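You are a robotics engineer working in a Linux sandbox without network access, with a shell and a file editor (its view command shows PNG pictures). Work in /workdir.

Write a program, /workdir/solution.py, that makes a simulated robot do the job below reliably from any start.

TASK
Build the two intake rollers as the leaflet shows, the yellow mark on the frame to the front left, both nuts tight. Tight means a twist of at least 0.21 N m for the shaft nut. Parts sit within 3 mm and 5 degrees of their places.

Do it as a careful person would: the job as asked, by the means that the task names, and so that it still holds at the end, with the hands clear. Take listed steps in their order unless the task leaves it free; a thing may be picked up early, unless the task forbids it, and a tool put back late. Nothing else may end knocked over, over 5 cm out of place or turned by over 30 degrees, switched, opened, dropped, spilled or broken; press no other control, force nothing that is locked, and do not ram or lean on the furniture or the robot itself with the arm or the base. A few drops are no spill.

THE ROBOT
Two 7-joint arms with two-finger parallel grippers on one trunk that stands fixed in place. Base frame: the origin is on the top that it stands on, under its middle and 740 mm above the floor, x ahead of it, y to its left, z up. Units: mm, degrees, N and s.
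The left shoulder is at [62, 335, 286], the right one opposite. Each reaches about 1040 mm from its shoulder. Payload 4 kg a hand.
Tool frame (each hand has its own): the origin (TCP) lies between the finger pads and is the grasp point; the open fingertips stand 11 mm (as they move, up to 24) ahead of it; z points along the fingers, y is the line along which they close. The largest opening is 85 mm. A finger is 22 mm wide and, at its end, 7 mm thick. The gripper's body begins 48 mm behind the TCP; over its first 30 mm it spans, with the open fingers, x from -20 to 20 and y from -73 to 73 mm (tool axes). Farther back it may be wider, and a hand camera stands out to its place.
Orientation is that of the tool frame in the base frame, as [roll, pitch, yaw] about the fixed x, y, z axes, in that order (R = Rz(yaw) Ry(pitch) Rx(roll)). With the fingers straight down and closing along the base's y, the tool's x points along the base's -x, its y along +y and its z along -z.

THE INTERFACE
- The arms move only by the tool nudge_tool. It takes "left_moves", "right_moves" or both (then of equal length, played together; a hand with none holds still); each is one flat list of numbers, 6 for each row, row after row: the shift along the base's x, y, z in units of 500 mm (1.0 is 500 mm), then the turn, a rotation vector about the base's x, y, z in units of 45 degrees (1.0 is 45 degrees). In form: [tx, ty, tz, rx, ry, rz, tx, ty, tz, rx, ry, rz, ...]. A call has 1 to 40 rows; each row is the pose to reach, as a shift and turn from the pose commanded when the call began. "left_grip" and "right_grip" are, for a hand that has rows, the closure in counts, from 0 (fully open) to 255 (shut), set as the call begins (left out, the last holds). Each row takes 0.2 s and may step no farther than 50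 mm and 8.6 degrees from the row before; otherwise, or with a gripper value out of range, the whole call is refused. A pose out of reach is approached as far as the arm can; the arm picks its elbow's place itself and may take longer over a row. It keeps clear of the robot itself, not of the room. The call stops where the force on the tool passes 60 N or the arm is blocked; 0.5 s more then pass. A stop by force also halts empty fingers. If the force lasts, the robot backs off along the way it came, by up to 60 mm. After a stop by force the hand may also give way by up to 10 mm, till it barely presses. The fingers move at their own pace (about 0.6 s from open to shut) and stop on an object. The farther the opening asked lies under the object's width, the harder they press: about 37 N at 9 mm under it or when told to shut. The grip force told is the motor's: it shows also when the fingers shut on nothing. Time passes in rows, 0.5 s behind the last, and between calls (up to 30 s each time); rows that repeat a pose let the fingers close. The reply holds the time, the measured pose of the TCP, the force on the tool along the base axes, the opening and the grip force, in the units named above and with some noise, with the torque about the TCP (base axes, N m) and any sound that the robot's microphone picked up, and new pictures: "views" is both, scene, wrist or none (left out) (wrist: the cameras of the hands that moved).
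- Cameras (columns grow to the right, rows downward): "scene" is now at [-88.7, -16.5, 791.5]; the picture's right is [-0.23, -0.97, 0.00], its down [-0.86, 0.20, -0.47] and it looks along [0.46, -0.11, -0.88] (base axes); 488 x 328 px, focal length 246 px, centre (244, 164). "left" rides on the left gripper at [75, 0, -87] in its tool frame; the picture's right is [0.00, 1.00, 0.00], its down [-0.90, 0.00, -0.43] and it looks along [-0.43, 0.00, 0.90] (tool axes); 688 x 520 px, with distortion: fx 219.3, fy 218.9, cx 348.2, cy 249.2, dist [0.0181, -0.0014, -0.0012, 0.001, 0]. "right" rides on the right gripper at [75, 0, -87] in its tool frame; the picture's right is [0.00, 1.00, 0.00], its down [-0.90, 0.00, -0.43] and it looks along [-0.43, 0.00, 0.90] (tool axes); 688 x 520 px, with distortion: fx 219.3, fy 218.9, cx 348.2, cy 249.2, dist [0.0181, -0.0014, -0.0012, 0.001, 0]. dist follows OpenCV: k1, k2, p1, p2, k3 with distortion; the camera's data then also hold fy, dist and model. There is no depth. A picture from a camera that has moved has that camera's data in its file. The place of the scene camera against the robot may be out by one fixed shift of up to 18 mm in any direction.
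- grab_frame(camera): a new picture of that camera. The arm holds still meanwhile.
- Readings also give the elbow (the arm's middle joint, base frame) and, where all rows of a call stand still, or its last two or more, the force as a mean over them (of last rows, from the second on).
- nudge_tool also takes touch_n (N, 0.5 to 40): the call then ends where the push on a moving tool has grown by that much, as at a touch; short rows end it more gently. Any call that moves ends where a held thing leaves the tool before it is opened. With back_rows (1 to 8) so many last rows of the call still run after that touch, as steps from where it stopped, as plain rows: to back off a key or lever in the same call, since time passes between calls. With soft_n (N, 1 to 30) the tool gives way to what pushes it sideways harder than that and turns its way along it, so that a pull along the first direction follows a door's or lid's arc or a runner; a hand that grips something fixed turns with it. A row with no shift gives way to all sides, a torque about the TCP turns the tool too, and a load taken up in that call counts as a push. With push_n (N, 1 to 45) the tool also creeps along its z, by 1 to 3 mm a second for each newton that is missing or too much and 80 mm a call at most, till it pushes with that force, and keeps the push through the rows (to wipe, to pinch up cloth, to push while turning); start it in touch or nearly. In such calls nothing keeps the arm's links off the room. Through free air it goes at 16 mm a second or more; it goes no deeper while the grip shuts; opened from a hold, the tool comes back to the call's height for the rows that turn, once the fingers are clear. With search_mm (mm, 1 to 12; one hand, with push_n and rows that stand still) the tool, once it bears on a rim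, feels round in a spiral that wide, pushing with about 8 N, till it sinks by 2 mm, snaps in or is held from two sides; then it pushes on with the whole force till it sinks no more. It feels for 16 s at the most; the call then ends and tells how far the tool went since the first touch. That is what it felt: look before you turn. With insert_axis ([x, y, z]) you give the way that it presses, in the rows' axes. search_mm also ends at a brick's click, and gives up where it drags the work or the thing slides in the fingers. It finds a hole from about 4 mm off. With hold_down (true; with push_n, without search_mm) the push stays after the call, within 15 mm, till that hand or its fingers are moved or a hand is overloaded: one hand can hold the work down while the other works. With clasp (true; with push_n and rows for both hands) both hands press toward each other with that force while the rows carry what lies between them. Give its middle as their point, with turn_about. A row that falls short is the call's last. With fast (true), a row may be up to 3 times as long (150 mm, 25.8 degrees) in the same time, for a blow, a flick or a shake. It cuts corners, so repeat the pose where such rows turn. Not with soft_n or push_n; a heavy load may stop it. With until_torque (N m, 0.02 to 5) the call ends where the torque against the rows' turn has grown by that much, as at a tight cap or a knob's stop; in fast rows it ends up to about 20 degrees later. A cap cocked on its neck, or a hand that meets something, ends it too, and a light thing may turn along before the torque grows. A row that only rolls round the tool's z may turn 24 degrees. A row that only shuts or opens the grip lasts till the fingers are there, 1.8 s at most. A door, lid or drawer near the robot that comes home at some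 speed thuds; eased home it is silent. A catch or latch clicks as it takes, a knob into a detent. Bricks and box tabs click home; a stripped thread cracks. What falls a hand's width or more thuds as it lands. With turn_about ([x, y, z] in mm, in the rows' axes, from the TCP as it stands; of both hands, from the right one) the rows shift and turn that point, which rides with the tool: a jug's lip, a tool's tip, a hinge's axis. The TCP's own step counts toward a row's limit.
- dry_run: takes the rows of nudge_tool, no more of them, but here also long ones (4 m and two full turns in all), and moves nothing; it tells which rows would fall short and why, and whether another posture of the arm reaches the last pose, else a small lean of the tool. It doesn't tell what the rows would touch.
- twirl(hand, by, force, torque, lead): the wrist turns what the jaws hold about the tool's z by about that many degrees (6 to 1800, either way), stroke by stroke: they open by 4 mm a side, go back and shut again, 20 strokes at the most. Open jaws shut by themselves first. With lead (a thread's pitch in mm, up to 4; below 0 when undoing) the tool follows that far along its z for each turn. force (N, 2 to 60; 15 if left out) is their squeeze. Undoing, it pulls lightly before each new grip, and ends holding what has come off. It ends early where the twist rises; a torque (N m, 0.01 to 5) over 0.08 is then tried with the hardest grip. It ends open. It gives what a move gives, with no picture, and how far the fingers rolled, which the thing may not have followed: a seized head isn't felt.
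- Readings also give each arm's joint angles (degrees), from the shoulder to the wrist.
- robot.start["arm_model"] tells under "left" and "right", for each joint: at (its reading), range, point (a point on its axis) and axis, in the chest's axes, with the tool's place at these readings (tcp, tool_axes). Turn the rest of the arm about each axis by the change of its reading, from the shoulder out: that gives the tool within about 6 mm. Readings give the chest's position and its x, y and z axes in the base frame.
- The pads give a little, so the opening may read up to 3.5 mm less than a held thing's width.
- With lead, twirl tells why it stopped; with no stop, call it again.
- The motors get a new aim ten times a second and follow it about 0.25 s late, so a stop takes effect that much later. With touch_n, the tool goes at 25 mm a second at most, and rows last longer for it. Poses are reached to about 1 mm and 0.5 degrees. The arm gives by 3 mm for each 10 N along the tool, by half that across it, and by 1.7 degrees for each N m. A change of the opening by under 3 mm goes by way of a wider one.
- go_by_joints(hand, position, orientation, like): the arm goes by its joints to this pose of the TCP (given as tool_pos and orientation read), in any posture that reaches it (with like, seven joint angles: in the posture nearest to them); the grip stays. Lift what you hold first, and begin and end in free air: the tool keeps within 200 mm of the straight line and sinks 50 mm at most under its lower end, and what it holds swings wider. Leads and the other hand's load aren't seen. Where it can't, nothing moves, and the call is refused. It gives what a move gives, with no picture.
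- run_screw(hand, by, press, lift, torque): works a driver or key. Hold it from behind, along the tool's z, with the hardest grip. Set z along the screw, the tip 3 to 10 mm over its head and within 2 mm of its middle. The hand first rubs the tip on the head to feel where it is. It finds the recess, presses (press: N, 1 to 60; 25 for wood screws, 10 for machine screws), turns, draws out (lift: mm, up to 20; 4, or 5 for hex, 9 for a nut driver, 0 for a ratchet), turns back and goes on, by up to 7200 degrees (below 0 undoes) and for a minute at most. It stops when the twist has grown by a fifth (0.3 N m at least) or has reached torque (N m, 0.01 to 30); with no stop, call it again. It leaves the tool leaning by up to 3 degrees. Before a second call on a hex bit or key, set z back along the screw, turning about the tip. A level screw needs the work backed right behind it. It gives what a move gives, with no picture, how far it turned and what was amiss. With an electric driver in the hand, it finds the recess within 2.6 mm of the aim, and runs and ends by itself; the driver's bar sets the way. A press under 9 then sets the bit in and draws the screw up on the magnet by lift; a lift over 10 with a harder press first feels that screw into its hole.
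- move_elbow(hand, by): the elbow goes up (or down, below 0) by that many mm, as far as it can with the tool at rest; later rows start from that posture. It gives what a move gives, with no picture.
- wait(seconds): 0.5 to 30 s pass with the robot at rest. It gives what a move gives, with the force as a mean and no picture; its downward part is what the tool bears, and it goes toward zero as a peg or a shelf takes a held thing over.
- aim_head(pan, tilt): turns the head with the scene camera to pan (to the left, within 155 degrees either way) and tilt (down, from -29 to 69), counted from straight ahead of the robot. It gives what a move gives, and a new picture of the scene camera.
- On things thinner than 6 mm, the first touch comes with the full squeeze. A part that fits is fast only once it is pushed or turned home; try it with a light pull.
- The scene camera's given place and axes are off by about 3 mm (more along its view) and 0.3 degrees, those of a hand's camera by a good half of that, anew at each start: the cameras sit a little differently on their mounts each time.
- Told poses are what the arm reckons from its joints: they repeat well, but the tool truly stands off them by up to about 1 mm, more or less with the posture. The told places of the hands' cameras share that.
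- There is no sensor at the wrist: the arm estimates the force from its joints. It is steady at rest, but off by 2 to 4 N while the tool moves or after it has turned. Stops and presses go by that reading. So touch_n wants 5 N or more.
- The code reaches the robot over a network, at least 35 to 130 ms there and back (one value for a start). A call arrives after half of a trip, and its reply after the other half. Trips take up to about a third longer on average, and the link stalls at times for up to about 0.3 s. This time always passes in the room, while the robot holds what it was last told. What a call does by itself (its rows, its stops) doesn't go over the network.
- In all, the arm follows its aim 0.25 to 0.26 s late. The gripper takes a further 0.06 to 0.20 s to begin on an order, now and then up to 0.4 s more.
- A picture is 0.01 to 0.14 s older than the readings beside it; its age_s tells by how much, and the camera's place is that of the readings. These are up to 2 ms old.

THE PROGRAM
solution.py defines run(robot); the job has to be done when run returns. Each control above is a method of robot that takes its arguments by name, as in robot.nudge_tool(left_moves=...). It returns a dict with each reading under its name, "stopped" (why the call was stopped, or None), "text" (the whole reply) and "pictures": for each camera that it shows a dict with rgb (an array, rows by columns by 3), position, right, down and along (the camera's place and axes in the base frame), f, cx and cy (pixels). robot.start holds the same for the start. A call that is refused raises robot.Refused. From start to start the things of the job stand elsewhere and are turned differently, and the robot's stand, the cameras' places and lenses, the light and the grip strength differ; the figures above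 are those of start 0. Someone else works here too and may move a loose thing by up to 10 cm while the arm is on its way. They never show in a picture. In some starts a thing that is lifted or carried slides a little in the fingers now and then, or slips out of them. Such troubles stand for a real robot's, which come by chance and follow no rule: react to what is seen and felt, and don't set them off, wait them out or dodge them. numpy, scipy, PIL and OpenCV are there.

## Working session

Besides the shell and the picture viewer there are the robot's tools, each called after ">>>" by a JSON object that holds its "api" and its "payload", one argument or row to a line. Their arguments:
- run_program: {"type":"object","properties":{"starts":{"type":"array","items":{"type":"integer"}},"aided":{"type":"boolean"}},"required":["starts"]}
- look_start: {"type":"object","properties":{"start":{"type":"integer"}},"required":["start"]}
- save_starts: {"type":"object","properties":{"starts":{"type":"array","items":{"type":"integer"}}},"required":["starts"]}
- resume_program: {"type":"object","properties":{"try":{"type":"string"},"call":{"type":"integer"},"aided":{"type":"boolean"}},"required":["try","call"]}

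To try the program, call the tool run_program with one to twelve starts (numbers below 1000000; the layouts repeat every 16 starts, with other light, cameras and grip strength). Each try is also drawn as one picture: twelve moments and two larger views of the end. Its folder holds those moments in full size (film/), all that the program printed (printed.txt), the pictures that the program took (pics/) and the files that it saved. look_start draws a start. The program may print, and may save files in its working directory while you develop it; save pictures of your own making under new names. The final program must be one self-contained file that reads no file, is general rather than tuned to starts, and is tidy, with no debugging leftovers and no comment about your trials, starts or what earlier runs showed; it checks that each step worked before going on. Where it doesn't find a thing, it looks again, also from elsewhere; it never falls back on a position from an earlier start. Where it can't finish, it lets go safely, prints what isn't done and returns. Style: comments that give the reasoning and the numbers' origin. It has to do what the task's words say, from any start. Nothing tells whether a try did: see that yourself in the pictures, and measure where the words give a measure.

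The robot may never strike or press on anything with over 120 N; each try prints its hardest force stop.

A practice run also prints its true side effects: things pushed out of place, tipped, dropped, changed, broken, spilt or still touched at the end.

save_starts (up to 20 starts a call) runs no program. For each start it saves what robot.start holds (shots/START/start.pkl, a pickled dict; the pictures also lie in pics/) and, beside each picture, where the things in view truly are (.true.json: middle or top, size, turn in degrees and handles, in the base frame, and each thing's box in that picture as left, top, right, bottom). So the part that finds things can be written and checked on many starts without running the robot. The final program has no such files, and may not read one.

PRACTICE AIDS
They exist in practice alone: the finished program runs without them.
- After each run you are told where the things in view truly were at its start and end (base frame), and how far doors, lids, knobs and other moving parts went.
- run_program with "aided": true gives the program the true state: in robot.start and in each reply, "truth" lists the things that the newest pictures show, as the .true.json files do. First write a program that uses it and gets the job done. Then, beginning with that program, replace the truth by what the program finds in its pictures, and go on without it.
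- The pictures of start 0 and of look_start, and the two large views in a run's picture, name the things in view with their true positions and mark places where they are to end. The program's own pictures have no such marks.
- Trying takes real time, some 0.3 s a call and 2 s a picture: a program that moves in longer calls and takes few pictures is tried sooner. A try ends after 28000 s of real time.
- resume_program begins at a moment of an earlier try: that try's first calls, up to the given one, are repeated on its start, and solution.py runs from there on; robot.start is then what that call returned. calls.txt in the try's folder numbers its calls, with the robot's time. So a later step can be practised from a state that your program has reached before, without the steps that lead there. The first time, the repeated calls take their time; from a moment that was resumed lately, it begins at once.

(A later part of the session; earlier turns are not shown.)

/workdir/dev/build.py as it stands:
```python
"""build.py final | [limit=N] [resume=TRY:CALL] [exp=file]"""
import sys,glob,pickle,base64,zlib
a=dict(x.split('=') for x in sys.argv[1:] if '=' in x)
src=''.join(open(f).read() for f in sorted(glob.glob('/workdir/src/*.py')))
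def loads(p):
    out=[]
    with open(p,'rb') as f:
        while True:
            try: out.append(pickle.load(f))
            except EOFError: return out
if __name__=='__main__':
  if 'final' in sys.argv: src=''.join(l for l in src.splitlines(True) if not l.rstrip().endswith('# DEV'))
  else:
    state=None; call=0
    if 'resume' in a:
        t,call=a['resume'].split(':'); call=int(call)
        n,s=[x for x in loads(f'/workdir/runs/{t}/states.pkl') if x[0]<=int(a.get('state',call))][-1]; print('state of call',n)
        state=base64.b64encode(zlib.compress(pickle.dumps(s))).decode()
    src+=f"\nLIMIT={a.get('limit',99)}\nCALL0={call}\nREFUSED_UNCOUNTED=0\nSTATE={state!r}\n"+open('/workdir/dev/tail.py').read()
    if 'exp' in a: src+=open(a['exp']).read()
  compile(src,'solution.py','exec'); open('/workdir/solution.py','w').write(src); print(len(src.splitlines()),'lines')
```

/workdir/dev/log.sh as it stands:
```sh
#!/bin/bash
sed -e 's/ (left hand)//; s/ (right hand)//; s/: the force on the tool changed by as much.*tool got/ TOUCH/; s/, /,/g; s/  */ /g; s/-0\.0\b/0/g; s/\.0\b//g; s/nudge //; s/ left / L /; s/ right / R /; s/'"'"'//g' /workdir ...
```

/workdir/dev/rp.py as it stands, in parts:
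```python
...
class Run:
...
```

>>> {"api": "run_program", "payload": {
  "starts": [17,18,28,29,30,31,36,38]
}}

```text
start 17: the program ran to its end; ended at 1056 s after 415 calls; force stops 0; side effects: none; picture: runs/021_start17/film.png
truly, at the start (base frame, mm): long spacer middle [570.0, 99.0, 24.0], turned 19.0 degrees; green intake wheel middle [420.0, -75.0, 21.0], turned 107.0 degrees; short spacer middle [644.0, 215.0, 18.0], turned -24.0 degrees; orange intake wheel middle [582.0, 419.0, 21.0], turned 140.0 degrees; short spacer middle [697.0, 379.0, 6.0], turned 54.0 degrees; green intake wheel middle [475.0, 539.0, 10.0], turned -94.0 degrees; short spacer middle [634.0, 27.0, 18.0], turned -48.0 degrees; short spacer middle [645.0, 153.0, 18.0], turned -44.0 degrees; orange intake wheel middle [654.0, -68.0, 21.0], turned -111.0 degrees; short spacer middle [477.0, -173.0, 18.0], turned 16.0 degrees; green intake wheel middle [679.0, -203.0, 17.0], turned 147.0 degrees; short spacer middle [349.0, 257.0, 6.0], turned -116.0 degrees; orange intake wheel middle [603.0, 320.0, 21.0], turned 63.0 degrees; long spacer middle [331.0, 300.0, 11.0], turned 91.0 degrees; side plate middle [495.0, -265.0, 26.0], turned -180.0 degrees; shaft nut middle [406.0, 449.0, 19.0], turned -165.0 degrees
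truly, at the end (base frame, mm): green intake wheel middle [495.0, 35.0, 63.0], turned 91.0 degrees; orange intake wheel middle [495.0, 145.0, 114.0], turned 90.0 degrees; green intake wheel middle [495.0, 145.0, 82.0], turned -150.0 degrees; orange intake wheel middle [495.0, 145.0, 51.0], turned -90.0 degrees; green intake wheel middle [495.0, 35.0, 126.0], turned -149.0 degrees; orange intake wheel middle [495.0, 35.0, 95.0], turned 30.0 degrees; side plate middle [495.0, 91.0, 154.0], turned -90.0 degrees; shaft nut middle [495.0, 145.0, 165.0], turned 125.0 degrees; shaft nut middle [495.0, 35.0, 165.0], turned 163.0 degrees
long spacer: the part slipped out of the fingers
Both rollers are built and both nuts are tight.

start 18: the program ran to its end; ended at 1079 s after 421 calls; force stops 0; side effects: none; picture: runs/021_start18/film.png
truly, at the start (base frame, mm): long spacer middle [466.0, -324.0, 13.0], turned -179.0 degrees; green intake wheel middle [518.0, -78.0, 21.0], turned 176.0 degrees; short spacer middle [560.0, -322.0, 11.0], turned -3.0 degrees; orange intake wheel middle [390.0, 533.0, 10.0], turned -92.0 degrees; short spacer middle [534.0, 319.0, 18.0], turned -167.0 degrees; green intake wheel middle [398.0, 322.0, 21.0], turned -117.0 degrees; short spacer middle [679.0, 228.0, 6.0], turned -36.0 degrees; short spacer middle [549.0, 227.0, 18.0], turned 14.0 degrees; orange intake wheel middle [625.0, -2.0, 21.0], turned -43.0 degrees; short spacer middle [674.0, -110.0, 12.0], turned -81.0 degrees; green intake wheel middle [377.0, -175.0, 21.0], turned 55.0 degrees; short spacer middle [450.0, 213.0, 18.0], turned 108.0 degrees; orange intake wheel middle [675.0, 395.0, 18.0], turned -140.0 degrees; long spacer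 middle [323.0, 438.0, 13.0], turned -145.0 degrees; side plate middle [495.0, -265.0, 26.0], turned 180.0 degrees; shaft nut middle [417.0, 457.0, 19.0], turned -143.0 degrees
truly, at the end (base frame, mm): green intake wheel middle [495.0, 35.0, 126.0], turned -151.0 degrees; orange intake wheel middle [495.0, 145.0, 114.0], turned -152.0 degrees; green intake wheel middle [495.0, 35.0, 63.0], turned -151.0 degrees; orange intake wheel middle [495.0, 35.0, 95.0], turned -91.0 degrees; green intake wheel middle [495.0, 145.0, 82.0], turned 89.0 degrees; orange intake wheel middle [495.0, 145.0, 51.0], turned -151.0 degrees; side plate middle [495.0, 89.0, 154.0], turned -90.0 degrees; shaft nut middle [495.0, 145.0, 165.0], turned 162.0 degrees; shaft nut middle [495.0, 35.0, 165.0], turned 10.0 degrees
long spacer: the fingers did not close on the part
Both rollers are built and both nuts are tight.

start 28: the program ran to its end; ended at 2355 s after 510 calls; force stops 0; side effects: none; picture: runs/021_start28/film.png
truly, at the start (base frame, mm): long spacer middle [450.0, -264.0, 24.0], turned 23.0 degrees; green intake wheel middle [165.0, -312.0, 10.0], turned 63.0 degrees; short spacer middle [234.0, -349.0, 11.0], turned -50.0 degrees; orange intake wheel middle [807.0, 90.0, 21.0], turned 114.0 degrees; short spacer middle [572.0, -35.0, 18.0], turned -63.0 degrees; green intake wheel middle [644.0, 373.0, 15.0], turned 26.0 degrees; short spacer middle [337.0, -167.0, 18.0], turned -138.0 degrees; short spacer middle [617.0, -85.0, 18.0], turned -10.0 degrees; orange intake wheel middle [506.0, -118.0, 21.0], turned 148.0 degrees; short spacer middle [540.0, -215.0, 11.0], turned 41.0 degrees; green intake wheel middle [251.0,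 -131.0, 21.0], turned 136.0 degrees; short spacer middle [739.0, 25.0, 18.0], turned 77.0 degrees; orange intake wheel middle [675.0, 131.0, 21.0], turned 81.0 degrees; long spacer middle [460.0, 147.0, 24.0], turned -114.0 degrees; side plate middle [233.0, -255.0, 26.0], turned 135.0 degrees; shaft nut middle [682.0, 293.0, 19.0], turned 45.0 degrees
truly, at the end (base frame, mm): green intake wheel middle [446.0, -42.0, 126.0], turned 105.0 degrees; orange intake wheel middle [524.0, 36.0, 114.0], turned 45.0 degrees; green intake wheel middle [525.0, 36.0, 82.0], turned -16.0 degrees; orange intake wheel middle [446.0, -42.0, 95.0], turned 165.0 degrees; short spacer middle [525.0, 36.0, 98.0], turned 76.0 degrees; green intake wheel middle [446.0, -42.0, 63.0], turned 164.0 degrees; orange intake wheel middle [525.0, 35.0, 51.0], turned 105.0 degrees; long spacer middle [524.0, 36.0, 136.0], turned -111.0 degrees; side plate middle [485.0, -3.0, 154.0], turned -135.0 degrees; shaft nut middle [446.0, -42.0, 165.0], turned -10.0 degrees; shaft nut middle [525.0, 35.0, 165.0], turned 95.0 degrees
orange wheel: the part slipped out of the fingers
short spacer: the part slipped out of the fingers
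shaft nut: the part slipped out of the fingers
shaft nut: the arm fell short of a pose
shaft nut: the arm fell short of a pose
shaft nut: the arm fell short of a pose
shaft nut: the arm fell short of a pose
shaft nut: the arm fell short of a pose
shaft nut: the nut does not get tight
shaft nut: the nut does not get tight
Stopping: the shaft nut could not be put on.
Not done: tightening the nut on the other shaft.

start 29: the program ran to its end; ended at 1242 s after 498 calls; force stops 0; side effects: none; picture: runs/021_start29/film.png
truly, at the start (base frame, mm): long spacer middle [531.0, -122.0, 24.0], turned -115.0 degrees; green intake wheel middle [382.0, -119.0, 21.0], turned 153.0 degrees; short spacer middle [598.0, 129.0, 18.0], turned -49.0 degrees; orange intake wheel middle [671.0, 334.0, 19.0], turned -103.0 degrees; short spacer middle [522.0, 534.0, 6.0], turned 11.0 degrees; green intake wheel middle [421.0, 282.0, 21.0], turned 24.0 degrees; short spacer middle [687.0, 123.0, 6.0], turned 56.0 degrees; short spacer middle [431.0, 530.0, 6.0], turned -31.0 degrees; orange intake wheel middle [663.0, -101.0, 21.0], turned 25.0 degrees; short spacer middle [643.0, 3.0, 18.0], turned -151.0 degrees; green intake wheel middle [502.0, -334.0, 15.0], turned 44.0 degrees; short spacer middle [355.0, 433.0, 12.0], turned 140.0 degrees; orange intake wheel middle [655.0, 419.0, 21.0], turned 116.0 degrees; long spacer middle [590.0, 290.0, 24.0], turned 18.0 degrees; side plate middle [495.0, -265.0, 26.0], turned -180.0 degrees; shaft nut middle [425.0, 440.0, 19.0], turned 90.0 degrees
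truly, at the end (base frame, mm): green intake wheel middle [495.0, 35.0, 63.0], turned 150.0 degrees; orange intake wheel middle [495.0, 145.0, 114.0], turned -150.0 degrees; green intake wheel middle [495.0, 145.0, 82.0], turned 30.0 degrees; orange intake wheel middle [495.0, 35.0, 95.0], turned 30.0 degrees; green intake wheel middle [495.0, 35.0, 126.0], turned 30.0 degrees; orange intake wheel middle [495.0, 145.0, 51.0], turned 90.0 degrees; side plate middle [495.0, 91.0, 154.0], turned -90.0 degrees; shaft nut middle [495.0, 145.0, 165.0], turned 7.0 degrees; shaft nut middle [495.0, 35.0, 165.0], turned 52.0 degrees
short spacer: the part slipped out of the fingers
green wheel: the part slipped out of the fingers
green wheel: the arm was stopped: stopped (right hand): the held thing left the tool; the commanded pose is now the measured one
side plate: the part slipped out of the fingers
Both rollers are built and both nuts are tight.

start 30: the program ran to its end; ended at 1039 s after 395 calls; force stops 0; side effects: none; picture: runs/021_start30/film.png
truly, at the start (base frame, mm): long spacer middle [688.0, -336.0, 13.0], turned -136.0 degrees; green intake wheel middle [450.0, -345.0, 21.0], turned -88.0 degrees; short spacer middle [658.0, -396.0, 18.0], turned 157.0 degrees; orange intake wheel middle [455.0, 42.0, 21.0], turned -174.0 degrees; short spacer middle [395.0, 313.0, 11.0], turned -5.0 degrees; green intake wheel middle [650.0, 157.0, 21.0], turned -172.0 degrees; short spacer middle [598.0, -227.0, 18.0], turned -113.0 degrees; short spacer middle [402.0, -21.0, 18.0], turned 29.0 degrees; orange intake wheel middle [675.0, -273.0, 18.0], turned -116.0 degrees; short spacer middle [597.0, -129.0, 18.0], turned 0.0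 degrees; green intake wheel middle [359.0, -369.0, 19.0], turned 153.0 degrees; short spacer middle [564.0, 310.0, 6.0], turned 142.0 degrees; orange intake wheel middle [659.0, -42.0, 21.0], turned 3.0 degrees; long spacer middle [569.0, 4.0, 24.0], turned 13.0 degrees; side plate middle [495.0, -465.0, 26.0], turned 180.0 degrees; shaft nut middle [444.0, 223.0, 19.0], turned -115.0 degrees
truly, at the end (base frame, mm): green intake wheel middle [495.0, -55.0, 82.0], turned -30.0 degrees; orange intake wheel middle [495.0, -55.0, 114.0], turned -150.0 degrees; green intake wheel middle [495.0, -165.0, 63.0], turned -149.0 degrees; orange intake wheel middle [495.0, -165.0, 95.0], turned -90.0 degrees; green intake wheel middle [495.0, -165.0, 126.0], turned -150.0 degrees; short spacer middle [495.0, -55.0, 98.0], turned 106.0 degrees; orange intake wheel middle [495.0, -55.0, 51.0], turned 30.0 degrees; side plate middle [495.0, -110.0, 154.0], turned -90.0 degrees; shaft nut middle [495.0, -55.0, 165.0], turned 154.0 degrees; shaft nut middle [495.0, -165.0, 165.0], turned 73.0 degrees
Both rollers are built and both nuts are tight.

start 31: the program ran to its end; ended at 4612 s after 700 calls; force stops 0; side effects: none; picture: runs/021_start31/film.png
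truly, at the start (base frame, mm): long spacer middle [486.0, -357.0, 13.0], turned -121.0 degrees; green intake wheel middle [630.0, -53.0, 21.0], turned 66.0 degrees; short spacer middle [612.0, -215.0, 18.0], turned 45.0 degrees; orange intake wheel middle [671.0, 147.0, 19.0], turned 83.0 degrees; short spacer middle [440.0, 499.0, 12.0], turned 135.0 degrees; green intake wheel middle [423.0, 314.0, 21.0], turned 175.0 degrees; short spacer middle [629.0, 30.0, 18.0], turned 87.0 degrees; short spacer middle [559.0, 362.0, 18.0], turned -132.0 degrees; orange intake wheel middle [674.0, -163.0, 18.0], turned -176.0 degrees; short spacer middle [489.0, -209.0, 18.0], turned -70.0 degrees; green intake wheel middle [513.0, -64.0, 21.0], turned 14.0 degrees; short spacer middle [510.0, 313.0, 18.0], turned -30.0 degrees; orange intake wheel middle [676.0, 351.0, 18.0], turned 170.0 degrees; long spacer middle [330.0, 352.0, 13.0], turned -97.0 degrees; side plate middle [495.0, -265.0, 26.0], turned -180.0 degrees; shaft nut middle [425.0, 440.0, 19.0], turned 90.0 degrees
truly, at the end (base frame, mm): green intake wheel middle [494.0, 148.0, 82.0], turned 90.0 degrees; short spacer middle [494.0, 148.0, 98.0], turned 57.0 degrees; orange intake wheel middle [494.0, 148.0, 114.0], turned 30.0 degrees; green intake wheel middle [494.0, 38.0, 126.0], turned 150.0 degrees; orange intake wheel middle [494.0, 148.0, 51.0], turned -90.0 degrees; green intake wheel middle [494.0, 38.0, 63.0], turned 30.0 degrees; orange intake wheel middle [494.0, 38.0, 95.0], turned 150.0 degrees; side plate middle [494.0, 92.0, 154.0], turned -90.0 degrees; shaft nut middle [494.0, 148.0, 165.0], turned -149.0 degrees; shaft nut middle [494.0, 38.0, 165.0], turned 49.0 degrees
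short spacer: the part slipped out of the fingers
shaft nut: the nut does not get tight
shaft nut: the nut does not get tight
shaft nut: the nut does not get tight
shaft nut: the nut does not get tight
shaft nut: the nut does not get tight
shaft nut: the nut does not get tight
shaft nut: the nut does not get tight
shaft nut: the nut does not get tight
Stopping: the shaft nut could not be put on.
Not done: tightening the nut on the other shaft.

start 36: the program ran to its end; ended at 1113 s after 435 calls; force stops 0; side effects: none; picture: runs/021_start36/film.png
truly, at the start (base frame, mm): long spacer middle [141.0, -294.0, 13.0], turned 124.0 degrees; green intake wheel middle [329.0, -330.0, 21.0], turned -136.0 degrees; short spacer middle [613.0, 93.0, 18.0], turned -139.0 degrees; orange intake wheel middle [759.0, 329.0, 10.0], turned 124.0 degrees; short spacer middle [651.0, -64.0, 18.0], turned -140.0 degrees; green intake wheel middle [804.0, 53.0, 16.0], turned -55.0 degrees; short spacer middle [731.0, -39.0, 6.0], turned -144.0 degrees; orange intake wheel middle [431.0, -296.0, 21.0], turned -13.0 degrees; short spacer middle [281.0, -233.0, 18.0], turned 108.0 degrees; green intake wheel middle [161.0, -112.0, 16.0], turned -84.0 degrees; short spacer middle [619.0, 260.0, 18.0], turned 132.0 degrees; orange intake wheel middle [586.0, -134.0, 21.0], turned 102.0 degrees; long spacer middle [599.0, 210.0, 24.0], turned 53.0 degrees; side plate middle [233.0, -255.0, 26.0], turned 135.0 degrees; shaft nut middle [682.0, 293.0, 19.0], turned 45.0 degrees; shaft nut middle [759.0, 240.0, 19.0], turned 170.0 degrees
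truly, at the end (base frame, mm): green intake wheel middle [446.0, -43.0, 63.0], turned -75.0 degrees; orange intake wheel middle [446.0, -43.0, 95.0], turned 105.0 degrees; green intake wheel middle [446.0, -43.0, 126.0], turned -75.0 degrees; orange intake wheel middle [524.0, 35.0, 114.0], turned 45.0 degrees; green intake wheel middle [523.0, 35.0, 82.0], turned 45.0 degrees; orange intake wheel middle [523.0, 35.0, 51.0], turned 105.0 degrees; side plate middle [485.0, -4.0, 154.0], turned -135.0 degrees; shaft nut middle [445.0, -43.0, 165.0], turned 2.0 degrees; shaft nut middle [523.0, 35.0, 165.0], turned 123.0 degrees; drill pack charger cord middle [107.0, 693.0, 29.0]
green wheel: the part slipped out of the fingers
green wheel: the part slipped out of the fingers
green wheel: the arm was stopped: stopped in row 3 (left hand): the held thing left the tool; the commanded pose is now the measured one
Both rollers are built and both nuts are tight.

start 38: the program ran to its end; ended at 2488 s after 483 calls; force stops 0; side effects: none; picture: runs/021_start38/film.png
truly, at the start (base frame, mm): long spacer middle [356.0, -205.0, 24.0], turned 116.0 degrees; green intake wheel middle [431.0, -279.0, 21.0], turned -58.0 degrees; short spacer middle [477.0, 138.0, 18.0], turned -139.0 degrees; orange intake wheel middle [834.0, 167.0, 21.0], turned 131.0 degrees; short spacer middle [623.0, 306.0, 18.0], turned 130.0 degrees; green intake wheel middle [708.0, 40.0, 21.0], turned -72.0 degrees; short spacer middle [314.0, -243.0, 18.0], turned 104.0 degrees; short spacer middle [565.0, -46.0, 18.0], turned 29.0 degrees; orange intake wheel middle [151.0, -301.0, 10.0], turned -37.0 degrees; short spacer middle [351.0, -286.0, 18.0],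 turned 143.0 degrees; green intake wheel middle [228.0, -85.0, 21.0], turned -141.0 degrees; short spacer middle [611.0, 96.0, 18.0], turned 40.0 degrees; orange intake wheel middle [545.0, -105.0, 21.0], turned -144.0 degrees; long spacer middle [607.0, -67.0, 24.0], turned -62.0 degrees; side plate middle [233.0, -255.0, 26.0], turned 135.0 degrees; shaft nut middle [682.0, 293.0, 19.0], turned 45.0 degrees
truly, at the end (base frame, mm): green intake wheel middle [444.0, -43.0, 63.0], turned -16.0 degrees; orange intake wheel middle [444.0, -43.0, 95.0], turned 163.0 degrees; green intake wheel middle [524.0, 33.0, 82.0], turned -16.0 degrees; orange intake wheel middle [524.0, 33.0, 114.0], turned 44.0 degrees; green intake wheel middle [444.0, -43.0, 126.0], turned -137.0 degrees; orange intake wheel middle [524.0, 33.0, 51.0], turned -137.0 degrees; side plate middle [484.0, -5.0, 154.0], turned -137.0 degrees; shaft nut middle [444.0, -43.0, 165.0], turned -10.0 degrees; shaft nut middle [524.0, 33.0, 165.0], turned -20.0 degrees; drill pack charger cord middle [107.0, 693.0, 29.0]
long spacer: the fingers did not close on the part
shaft nut: the nut does not get tight
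shaft nut: the nut does not get tight
Both rollers are built and both nuts are tight.
```

```bash
cd /workdir; for s in 17 18 28 29 30 31 36 38; do echo == $s; bash dev/log.sh 021_start$s | grep "twirl\|TROUBLE nut" | sed 's/fingers rolled: /r/; s/ strokes: / s/; s/stopped: the twist at the wrist rose to the torque asked for/TQ/; s/,lead: 1.25//; s/twirl //; s/{by: //; s/torque: //' | awk '{ $2=""; print}' | sed 's/-> \[[^ ]* [^ ]* /z/; s/F \[[^]]*\]//' | cut -c1-200 | head -18; done
```

```text
== 17
#377  L 900,0.4} z183.3]  op 41.60 r900 s6
#379  L 900,0.4} z182.6]  op 41.60 r810 s6
#381  L 900,0.4} z184.2]  op 42.00 r464 s5 TQ
#383  L 900,0.4} z186.3]  op 42.00 r2 s2 TQ
#407  L 900,0.4} z184.5]  op 42.50 r870 s6
#409  L 900,0.4} z183.3]  op 41.60 r900 s6
#411  L 900,0.4} z183.6]  op 42.00 r413 s5 TQ
#413  L 900,0.4} z186.2]  op 42.00 r1 s2 TQ
== 18
#383  L 900,0.4} z184.2]  op 41.60 r900 s6
#385  L 900,0.4} z183.6]  op 41.60 r830 s6
#387  L 900,0.4} z184.8]  op 41.90 r464 s5 TQ
#389  L 900,0.4} z186]  op 41.90 r1 s2 TQ
#413  L 900,0.4} z182.7]  op 44.00 r870 s6
#415  L 900,0.4} z182.5]  op 43.50 r900 s6
#417  L 900,0.4} z185]  op 41.90 r438 s5 TQ
#419  L 900,0.4} z185.9]  op 41.90 r1 s2 TQ
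== 28
#409  L 900,0.4} z184.8]  op 41.50 r810 s6
#411  L 900,0.4} z183.9]  op 41.50 r900 s6
#413  L 900,0.4} z185.6]  op 42.00 r465 s5 TQ
#415  L 900,0.4} z186]  op 42.00 r1 s2 TQ
==  nut the part slipped out of the fingers
==  nut the arm fell short of a pose
==  nut the arm fell short of a pose
==  nut the arm fell short of a pose
==  nut the arm fell short of a pose
==  nut the arm fell short of a pose
#467  L 900,0.4} z188]  op 42.00 r900 s6
#469  L 900,0.4} z187.9]  op 42.00 r820 s6
#471  L 900,0.4} z187.2]  op 42.00 r900 s6
#473  L 900,0.4} z187.6]  op 42.00 r900 s6
#475  L 900,0.3} z188.3]  op 42.00 r900 s6
#477  L 900,0.3} z188.1]  op 42.00 r900 s6
#479  L 900,0.3} z187.4]  op 42.00 r900 s6
#481  L 900,0.3} z188.7]  op 42.00 r900 s6
== 29
#460  L 900,0.4} z183.3]  op 41.60 r900 s6
#462  L 900,0.4} z183.7]  op 42.00 r830 s6
#464  L 900,0.4} z184.6]  op 42.00 r463 s5 TQ
#466  L 900,0.4} z186]  op 42.00 r1 s2 TQ
#490  L 900,0.4} z183.5]  op 41.60 r830 s6
#492  L 900,0.4} z183.5]  op 41.60 r900 s6
#494  L 900,0.4} z184.9]  op 42.00 r464 s5 TQ
#496  L 900,0.4} z186.1]  op 42.00 r1 s2 TQ
== 30
#356  L 900,0.4} z185.1]  op 41.70 r900 s6
#358  L 900,0.4} z182.8]  op 41.70 r790 s5
#360  L 900,0.4} z184.4]  op 42.00 r490 s5 TQ
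#362  L 900,0.4} z185.8]  op 42.00 r1 s2 TQ
#386  L 900,0.4} z184.4]  op 44.50 r810 s6
#388  L 900,0.4} z183.1]  op 44.50 r900 s6
#390  L 900,0.4} z184]  op 44.80 r490 s5 TQ
#392  L 900,0.4} z186.3]  op 42.00 r1 s2 TQ
== 31
#355  L 900,0.4} z183.4]  op 41.60 r870 s6
#357  L 900,0.4} z183.1]  op 42.00 r900 s6
#359  L 900,0.4} z184.9]  op 42.00 r413 s5 TQ
#361  L 900,0.4} z186]  op 42.00 r1 s2 TQ
#385  L 900,0.4} z182.1]  op 41.60 r900 s6
#387  L 900,0.4} z183.2]  op 42.00 r810 s6
#389  L 900,0.4} z185.4]  op 42.00 r464 s5 TQ
#391  L 900,0.4} z186.5]  op 42.00 r196 s4 TQ
#393  L 900,0.4} z186.2]  op 42.40 r163 s5 TQ
#395  L 900,0.4} z186.6]  op 42.00 r375 s5 TQ
#397  L 900,0.4} z186.6]  op 42.40 r203 s4 TQ
#399  L 900,0.4} z186]  op 42.00 r375 s5 TQ
#401  L 900,0.4} z186.4]  op 42.00 r313 s4 TQ
#403  L 900,0.4} z187.1]  op 42.00 r190 s3 TQ
==  nut the nut does not get tight
#407  L 900,0.4} z186.6]  op 44.80 r330 s8
#409  L 900,0.4} z187.5]  op 44.40 r454 s8 TQ
#410  L -180,lead: -1.25} z188]  op 42.40 r-180 s3
== 36
#391  L 900,0.4} z183.7]  op 41.80 r900 s6
#393  L 900,0.4} z183.2]  op 41.80 r830 s6
#395  L 900,0.4} z185.5]  op 42.10 r464 s5 TQ
#397  L 900,0.4} z185.9]  op 42.50 r1 s2 TQ
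#426  L 900,0.4} z183.5]  op 43.60 r810 s6
#428  L 900,0.4} z184]  op 42.10 r900 s6
#430  L 900,0.4} z185.6]  op 42.10 r490 s5 TQ
#432  L 900,0.4} z186.1]  op 42.10 r1 s2 TQ
== 38
#360  L 900,0.4} z183.4]  op 42.00 r900 s6
#362  L 900,0.4} z183.5]  op 42.00 r830 s6
#364  L 900,0.4} z185.8]  op 42.80 r463 s5 TQ
#366  L 900,0.4} z186.8]  op 43.60 r172 s4 TQ
#368  L 900,0.4} z186.5]  op 43.20 r234 s4 TQ
#370  L 900,0.4} z185.7]  op 42.40 r240 s4 TQ
#372  L 900,0.4} z185.7]  op 42.40 r283 s5 TQ
#374  L 900,0.4} z187.8]  op 42.40 r134 s4 TQ
#376  L 900,0.4} z186.5]  op 42.40 r282 s4 TQ
#378  L 900,0.4} z186.7]  op 42.40 r134 s4 TQ
==  nut the nut does not get tight
#387  L 900,0.4} z187.5]  op 45.10 r592 s8
#389  L 900,0.4} z186.8]  op 42.40 r240 s4 TQ
#390  L -180,lead: -1.25} z187.2]  op 42.40 r-180 s3
#393  L 900,0.4} z186]  op 43.20 r850 s8
#395  L 900,0.4} z186.7]  op 42.40 r272 s6 TQ
#397  L 900,0.4} z186.6]  op 42.80 r198 s4 TQ
#399  L 900,0.4} z186.6]  op 44.90 r407 s8
```

```bash
cd /workdir; bash dev/log.sh 021_start28 | awk '/^#423 /{p=1} /^#472 /{p=0} p' | grep -v "^board\|pic" | cut -c1-330;  bash dev/log.sh 021_start28 | grep twirl | tail -12 | cut -c1-200
```

```text
#423 t894 L 3 [-1.2 1.5 -20.1 -0.1 -0.1 12] {left_grip: 144} -> [751.7 230.1 78.7] F [0.7 -2.6 -3.7] op 37.20
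#424 t896 L 9 [0.6 0.2 -39.1 -0.1 -0.1 0] {touch_n: 8} -> [752.1 230.3 39.7] F [-2.4 0.6 1.7] op 37.20
#425 t898 L 2 [0 0 0 0 0 0] {left_grip: 198} -> [752.3 230.4 40.2] F [-1.4 0.7 2.6] op 27.50
held nut [1 0.8 21.2] moved [0.2 -1.2 0] [0 0 0] 0.68
#427 t899 L 4 [0 -0.1 59.4 -0.1 -0.1 0.1] -> [752.3 230.1 99.8] F [-0.9 1.1 -1.6] op 27.50
held nut [1 0.7 20.7] moved [0.1 0.1 0.5] [0 0 0] 0.68
travel L [525.1 37.3 185.3] cost 0.00 [9.8] (2 1) [32 36 0 70 0 74 61] [32 38 0 75 0 67 61]
#429 t901 L 3 [0 0 76.9 0 0 0] -> [752.5 229.8 176.4] F [-0.4 1.4 0.7] op 19.20 heard: thud
== TROUBLE nut the part slipped out of the fingers
#430 t901 L 4 [0 0 51.6 0 0 0] -> [752.8 229.7 180.1] F [-1.4 1.2 0.2] op 19.20 stopped in row 2: the held thing left the tool; the commanded pose is now the measured one
#431 t902 L 4 [60 0 0 0 0 0] -> [761.8 229.6 177.3] F [-2.2 1.5 1.1] op 19.20 left hand out of reach,approached as far as the arm can: row 1 (row 1: joint 4 at its end (1 is at the shoulder); short by 10 mm and 0 degrees)
== TROUBLE nut the arm fell short of a pose
#432 t904 L 4 [0 0 50.7 0 0 0] -> [760.6 230.1 187.2] F [-0.2 1 0.5] op 19.20 left hand out of reach,approached as far as the arm can: row 1 (row 1: joint 4 at its end (1 is at the shoulder); short by 7 mm and 0 degrees)
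#433 t904 L 4 [60 0 0 0 0 0] -> [761.9 230.1 187.9] F [-1.1 1.3 -0.4] op 19.20 left hand out of reach,approached as far as the arm can: row 1 (row 1: joint 4 at its end (1 is at the shoulder); short by 19 mm and 0 degrees)
== TROUBLE nut the arm fell short of a pose
#434 t906 L 4 [0 0 40.1 0 0 0] -> [760 230.6 200.6] F [-0.7 0.7 -0.5] op 19.20 left hand out of reach,approached as far as the arm can: row 2 (row 2: joint 4 at its end (1 is at the shoulder); short by 14 mm and 0 degrees)
#435 t907 L 4 [60 0 0 0 0 0] -> [761.7 230.9 200.5] F [-0.9 1 0] op 19.20 left hand out of reach,approached as far as the arm can: row 1 (row 1: joint 4 at its end (1 is at the shoulder); short by 19 mm and 0 degrees)
== TROUBLE nut the arm fell short of a pose
#436 t908 L 3 [0 0 27.5 0 0 0] -> [759.8 231.1 209.7] F [0.5 1.5 -1.1] op 19.20 left hand out of reach,approached as far as the arm can: row 1 (row 1: joint 4 at its end (1 is at the shoulder); short by 5 mm and 0 degrees)
#437 t909 L 4 [60 0 0 0 0 0] -> [761.4 230.9 208.3] F [0.2 1.5 0.6] op 19.20 left hand out of reach,approached as far as the arm can: row 1 (row 1: joint 4 at its end (1 is at the shoulder); short by 19 mm and 0 degrees)
== TROUBLE nut the arm fell short of a pose
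#438 t910 L 2 [0 0 19.7 0 0 0] -> [760.5 230.9 217.8] F [-0.3 2 -1.2] op 19.20 left hand out of reach,approached as far as the arm can: row 1 (row 1: joint 4 at its end (1 is at the shoulder); short by 10 mm and 0 degrees)
#439 t911 L 4 [60 0 0 0 0 0] -> [761.3 230.9 217.2] F [-0.8 1.4 -0.1] op 19.20 left hand out of reach,approached as far as the arm can: row 1 (row 1: joint 4 at its end (1 is at the shoulder); short by 19 mm and 0 degrees)
== TROUBLE nut the arm fell short of a pose
#440 t912 L 2 [0 0 10.8 0 0 0] -> [759.7 231 228] F [-1.3 1.4 -0.9] op 19.20
travel L [661.6 188 216.6] cost 32.00 [0] (1) [18 38 0 70 11 62 -47] [18 38 0 71 12 60 -47]
#441 t917 go_by L -> [661.7 187.8 228.5] F [1.1 1 0.3] op 19.20 [0.5 -0.1 1.1 0.1 -0.6 -0.1 0.8]
#442 t918 L 2 [-0.1 0.2 -11.9 -0.3 0.1 0.2] {left_grip: 0} -> [662 188.4 216.1] F [-1.1 -0.4 0.2] op 85.20
found ((nut [707.2 212 19] 0.00 60.00 0.68))
travel L [707.2 212 39.6] cost 2.66 [0] (2 2) [10 55 0 34 0 92 -58] [10 62 0 53 0 65 -58]
#444 t920 L 2 [0 0 11.9 0 0 0] -> [661.8 188.6 227.5] F [0 1.1 -0.3] op 85.20
#445 t921 L 6 [45.4 23.4 0.5 -8.7 12 23.8] -> [706.9 212 227.7] F [-0.7 1.3 0.1] op 85.20
#446 t923 L 5 [-53.2 -59.5 -128.1 0.2 0.2 -0.4] {left_grip: 126} -> [653.3 152.5 100] F [-1.6 0.5 0.9] op 43.50
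#448 t924 L 4 [53.9 59.5 -0.4 0 0.1 0.2] -> [707.5 212.5 99.7] F [-3.3 0 -0.5] op 43.50
found ((nut [707.6 212.4 19] 0.00 0.10 0.76))
travel L [707.6 212.4 39.6] cost 0.00 [0] () [10 55 0 33 0 92 -58] [10 62 0 52 0 65 -58]
#450 t926 L 2 [0.1 -0.1 -20.1 -0.1 -0.4 0.1] {left_grip: 126} -> [707.4 211.7 79.5] F [-1.1 1.3 1] op 43.50
#451 t928 L 9 [0.2 0.7 -39.9 -0.1 0.3 0.1] {touch_n: 8} -> [707.5 211.8 40] F [1.8 -1 1.4] op 43.50
#452 t929 L 2 [0 0 0 0 0 0] {left_grip: 198} -> [707.5 211.8 40.2] F [1.4 -1.3 1.1] op 29.50
held nut [1.2 0.3 21.2] moved [0.7 0.4 0] [0 0 0] 0.60
#454 t932 L 9 [0.1 0.6 187.8 -0.1 -0.1 -0.2] -> [708 213.4 227.5] F [-0.5 -0.1 -1.1] op 29.50
held nut [1.2 0.2 21] moved [0 0 0.2] [0 0 0] 0.52
travel L [523.6 35.5 185.7] cost 0.00 [8.4] (2) [32 36 0 70 0 74 -95] [32 38 0 75 0 67 -95]
#456 t934 L 8 [-184.4 -177.9 0.5 -0.1 -0.2 14.2] -> [523.7 35.4 228.1] F [0.7 0.6 -1] op 29.50
#457 t935 L 3 [-0.1 0.1 -16.1 0.4 0.1 0.3] -> [523.4 35.5 212.1] F [-0.6 -0.4 -2.3] op 29.50
#458 t937 L 4 [-33.5 -65.5 0 0 0 0] -> [489.9 -30.7 211.8] F [0.4 0.7 -1.5] op 29.50
held nut [1.2 0 21.3] moved [-0.2 0.1 -0.3] [0 0 0] 0.53
tip shares (0.99 0.79 0.47 0.72)
tip [0.4 -0.7 0]
#460 t938 L 4 [34.3 65.3 0.5 -0.1 0 -0.1] -> [524.2 34.5 212.4] F [-1.1 -0.2 -1.5] op 29.20
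#461 t939 L 4 [0 0.1 -11.1 -0.1 0 -0.1] {touch_n: 8} -> [524.5 34.8 201.1] F [0.5 0 1.1] op 29.20
#462 t941 L 5 [-0.3 -0.2 -9.8 -0.1 0 0.5] {touch_n: 6} -> [524.3 34.7 191.7] F [1.4 -0.5 -0.8] op 29.20
held nut [1.2 -0.1 21] moved [-0.1 0 0.3] [0 0 0] 0.62
entry [0.1 0.1] -6.34 [1.4 -0.5 -0.8]
#464 t942 L 2 [0 0 0 0 0 0] {left_grip: 141} -> [524.4 34.7 191.9] F [1.2 -1 -0.6] op 38.50
travel L [524.7 35.7 186] cost 0.00 [8] () [32 36 0 70 0 74 -92] [32 38 0 75 0 67 -92]
#465 t944 L 3 [0.3 1 -5.9 -0.1 0 -2.5] {touch_n: 8,left_grip: 144} -> [524.1 35.8 185.9] F [-0.7 1.3 -1.5] op 37.20
#466 t945 L 2 [0.6 -0.1 0.1 0.1 0 0] -> [525.2 35.4 185.8] F [-1.4 1.1 -1.3] op 37.20
#467 t1007 twirl L {by: 900,lead: 1.25,torque: 0.4} -> [524.5 36.2 188] F [0 1.8 -0.7] op 42.00 fingers rolled: 900 strokes: 6
#468 t1008 L 2 [0.2 -0.5 -2 -0.4 0.7 0] -> [523.9 35.7 185.1] F [0.5 1.5 0.3] op 42.00
#469 t1069 twirl L {by: 900,lead: 1.25,torque: 0.4} -> [524.7 36 187.9] F [-0.2 2.3 1.5] op 42.00 fingers rolled: 820 strokes: 6
#470 t1070 L 2 [0 -0.3 -1.9 0.2 0.7 0] -> [524.8 35.6 185.8] F [0.5 2.6 2.1] op 42.00
#471 t1141 twirl L {by: 900,lead: 1.25,torque: 0.4} -> [524.6 37 187.2] F [0.6 4.1 0.1] op 42.00 fingers rolled: 900 strokes: 6
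#483 t1578 twirl L {by: 900,lead: 1.25,torque: 0.3} -> [524.8 36.3 186.6] F [-0.4 2 0.2] op 42.00 fingers rolled: 900 strokes: 6
#485 t1650 twirl L {by: 900,lead: 1.25,torque: 0.3} -> [523.6 36.3 187.1] F [-0.4 1.5 1] op 42.00 fingers rolled: 900 strokes: 6
#489 t1726 twirl L {by: 900,lead: 1.25,torque: 0.4} -> [525.2 35.6 193] F [-0.4 -0.3 -2.1] op 14.80 fingers rolled: 750 strokes: 5 stopped: the grip shut on nothing
#491 t1793 twirl L {by: 900,lead: 1.25,torque: 0.3} -> [524.1 36.2 193] F [2.2 -1.9 1.4] op 22.80 fingers rolled: 900 strokes: 6
#493 t1864 twirl L {by: 900,lead: 1.25,torque: 0.3} -> [524.2 36.3 193.3] F [0.8 -0.6 1.9] op 23.20 fingers rolled: 900 strokes: 6
#495 t1927 twirl L {by: 900,lead: 1.25,torque: 0.3} -> [524.7 36.1 192.6] F [-0.1 -1.1 1] op 23.20 fingers rolled: 720 strokes: 5
#497 t1990 twirl L {by: 900,lead: 1.25,torque: 0.3} -> [525 36.7 192.5] F [1 0.1 0.9] op 23.50 fingers rolled: 720 strokes: 5
#499 t2062 twirl L {by: 900,lead: 1.25,torque: 0.3} -> [524.8 35.8 193.3] F [0.9 0.4 1.5] op 24.50 fingers rolled: 900 strokes: 6
#501 t2125 twirl L {by: 900,lead: 1.25,torque: 0.3} -> [523.7 37.1 192.7] F [-0.1 0.3 1] op 24.00 fingers rolled: 720 strokes: 5
#503 t2201 twirl L {by: 900,lead: 1.25,torque: 0.3} -> [526 36 192.2] F [0.4 0.9 1.6] op 23.50 fingers rolled: 900 strokes: 6
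#505 t2277 twirl L {by: 900,lead: 1.25,torque: 0.3} -> [524.5 37 193.1] F [2.3 -1.9 2.1] op 23.50 fingers rolled: 900 strokes: 6
#507 t2348 twirl L {by: 900,lead: 1.25,torque: 0.3} -> [525.1 35.6 192.8] F [-1.4 0.4 1] op 24.80 fingers rolled: 900 strokes: 6
```

```bash
cd /workdir; ls runs/021_start28 runs/021_start28/film; bash dev/log.sh 021_start28 | awk '/^#485 /{p=1} /^#493 /{p=0} p' | cut -c1-250; cd dev; python3 rp.py 4 3 298,250,398,350 021_start28:426,453,459,463; python3 - <<'E'
from rp import *
R=Run('021_start28'); print(R.calls[467][2]['text'][-700:]); print(R.calls[489][2]['text'][:900])
E
```

```text
runs/021_start28:
calls.txt
film
film.png
log.txt
pics
printed.txt
replies.pkl
solution.py
states.pkl

runs/021_start28/film:
00_0s.png
01_64s.png
02_110s.png
03_176s.png
04_279s.png
05_386s.png
06_593s.png
07_872s.png
08_1141s.png
09_1431s.png
10_1865s.png
11_2355s.png
#485 t1650 twirl L {by: 900,lead: 1.25,torque: 0.3} -> [523.6 36.3 187.1] F [-0.4 1.5 1] op 42.00 fingers rolled: 900 strokes: 6
== TROUBLE nut the nut does not get tight
#486 t1652 L 4 [0 0 40.9 0 0 0] -> [523.4 36.3 228.3] F [-0.2 2.2 -0.2] op 42.00
travel L [524.7 35.7 186] cost 0.00 [8] () [14 40 -35 70 22 77 144] [14 42 -35 75 24 71 142]
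#487 t1654 L 10 [1.3 -0.6 -42.3 0.2 0.6 30] {touch_n: 8,left_grip: 144} -> [524.7 35.1 185.4] F [-0.8 0.3 1.3] op 36.80
#488 t1655 L 2 [0 0.6 0.6 -0.1 0 0] -> [524.9 36.4 186.7] F [-0.6 -0.9 0.5] op 37.20
#489 t1726 twirl L {by: 900,lead: 1.25,torque: 0.4} -> [525.2 35.6 193] F [-0.4 -0.3 -2.1] op 14.80 fingers rolled: 750 strokes: 5 stopped: the grip shut on nothing
#490 t1728 L 3 [-0.5 0.1 -7 0 -0.6 0] -> [525 35.8 192.8] F [-2.7 0.9 9.4] op 14.80
#491 t1793 twirl L {by: 900,lead: 1.25,torque: 0.3} -> [524.1 36.2 193] F [2.2 -1.9 1.4] op 22.80 fingers rolled: 900 strokes: 6
#492 t1794 L 3 [0.6 -0.5 -7 0.2 0.1 0] -> [525 35.6 191.3] F [-1.7 1.1 11.8] op 23.20
.7]
left_mean force: [-0.04, 1.82, -0.55]
left_torque: [-0.25, -0.23, 0.1]
left_opening: 42.0
left_grip_force: 0.0
left_joint angles: [16.8, 41.4, -29.9, 74.1, 21.4, 69.7, 72.6]
left_elbow: [326.1, 256.2, 603.9]
right_tool_pos: [551.1, -649.4, 422.0]
right_orientation: [138.4, -20.9, 68.5]
right_wrist_force: [0.5, -1.4, 1.9]
right_mean force: [0.73, -1.36, 1.94]
right_torque: [0.09, 0.34, 0.09]
right_opening: 32.5
right_grip_force: 0.1
right_joint angles: [-49.4, 15.0, 1.0, 84.9, -42.6, 55.5, 128.0]
right_elbow: [127.0, -415.9, 692.1]
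chest position: [0.1, 0.2, 285.8]
chest axes: [[1.0, 0.0, 0.0], [0.0, 1.0, 0.0], [0.0, 0.0, 1.0]]
head pan, tilt: [-1.9, 56.5]
fingers rolled: 900.0
strokes: 6
clock: 1726.5
left_tool_pos: [525.2, 35.6, 193.0]
left_orientation: [179.6, 0.4, -42.3]
left_wrist_force: [-0.4, -0.3, -2.1]
left_mean force: [-0.33, -0.53, -0.41]
left_torque: [0.06, 0.46, -0.47]
left_opening: 14.8
left_grip_force: 29.6
left_joint angles: [27.7, 38.6, -7.9, 72.8, 4.9, 69.4, 6.6]
left_elbow: [293.9, 213.1, 615.0]
right_tool_pos: [551.1, -649.4, 422.0]
right_orientation: [138.4, -20.9, 68.5]
right_wrist_force: [0.2, -1.8, 1.4]
right_mean force: [-0.06, -1.96, 1.46]
right_torque: [0.13, 0.22, 0.21]
right_opening: 32.5
right_grip_force: 0.1
right_joint angles: [-49.5, 15.0, 0.9, 84.9, -42.5, 55.5, 127.9]
right_elbow: [127.0, -415.9, 692.1]
chest position: [0.1, 0.2, 285.8]
chest axes: [[1.0, 0.0, 0.0], [0.0, 1.0, 0.0], [0.0, 0.0, 1.0]]
head pan, tilt: [-1.9, 56.5]
fingers rolled: 750.0
strokes: 5
stopped: the grip shut on nothing
```

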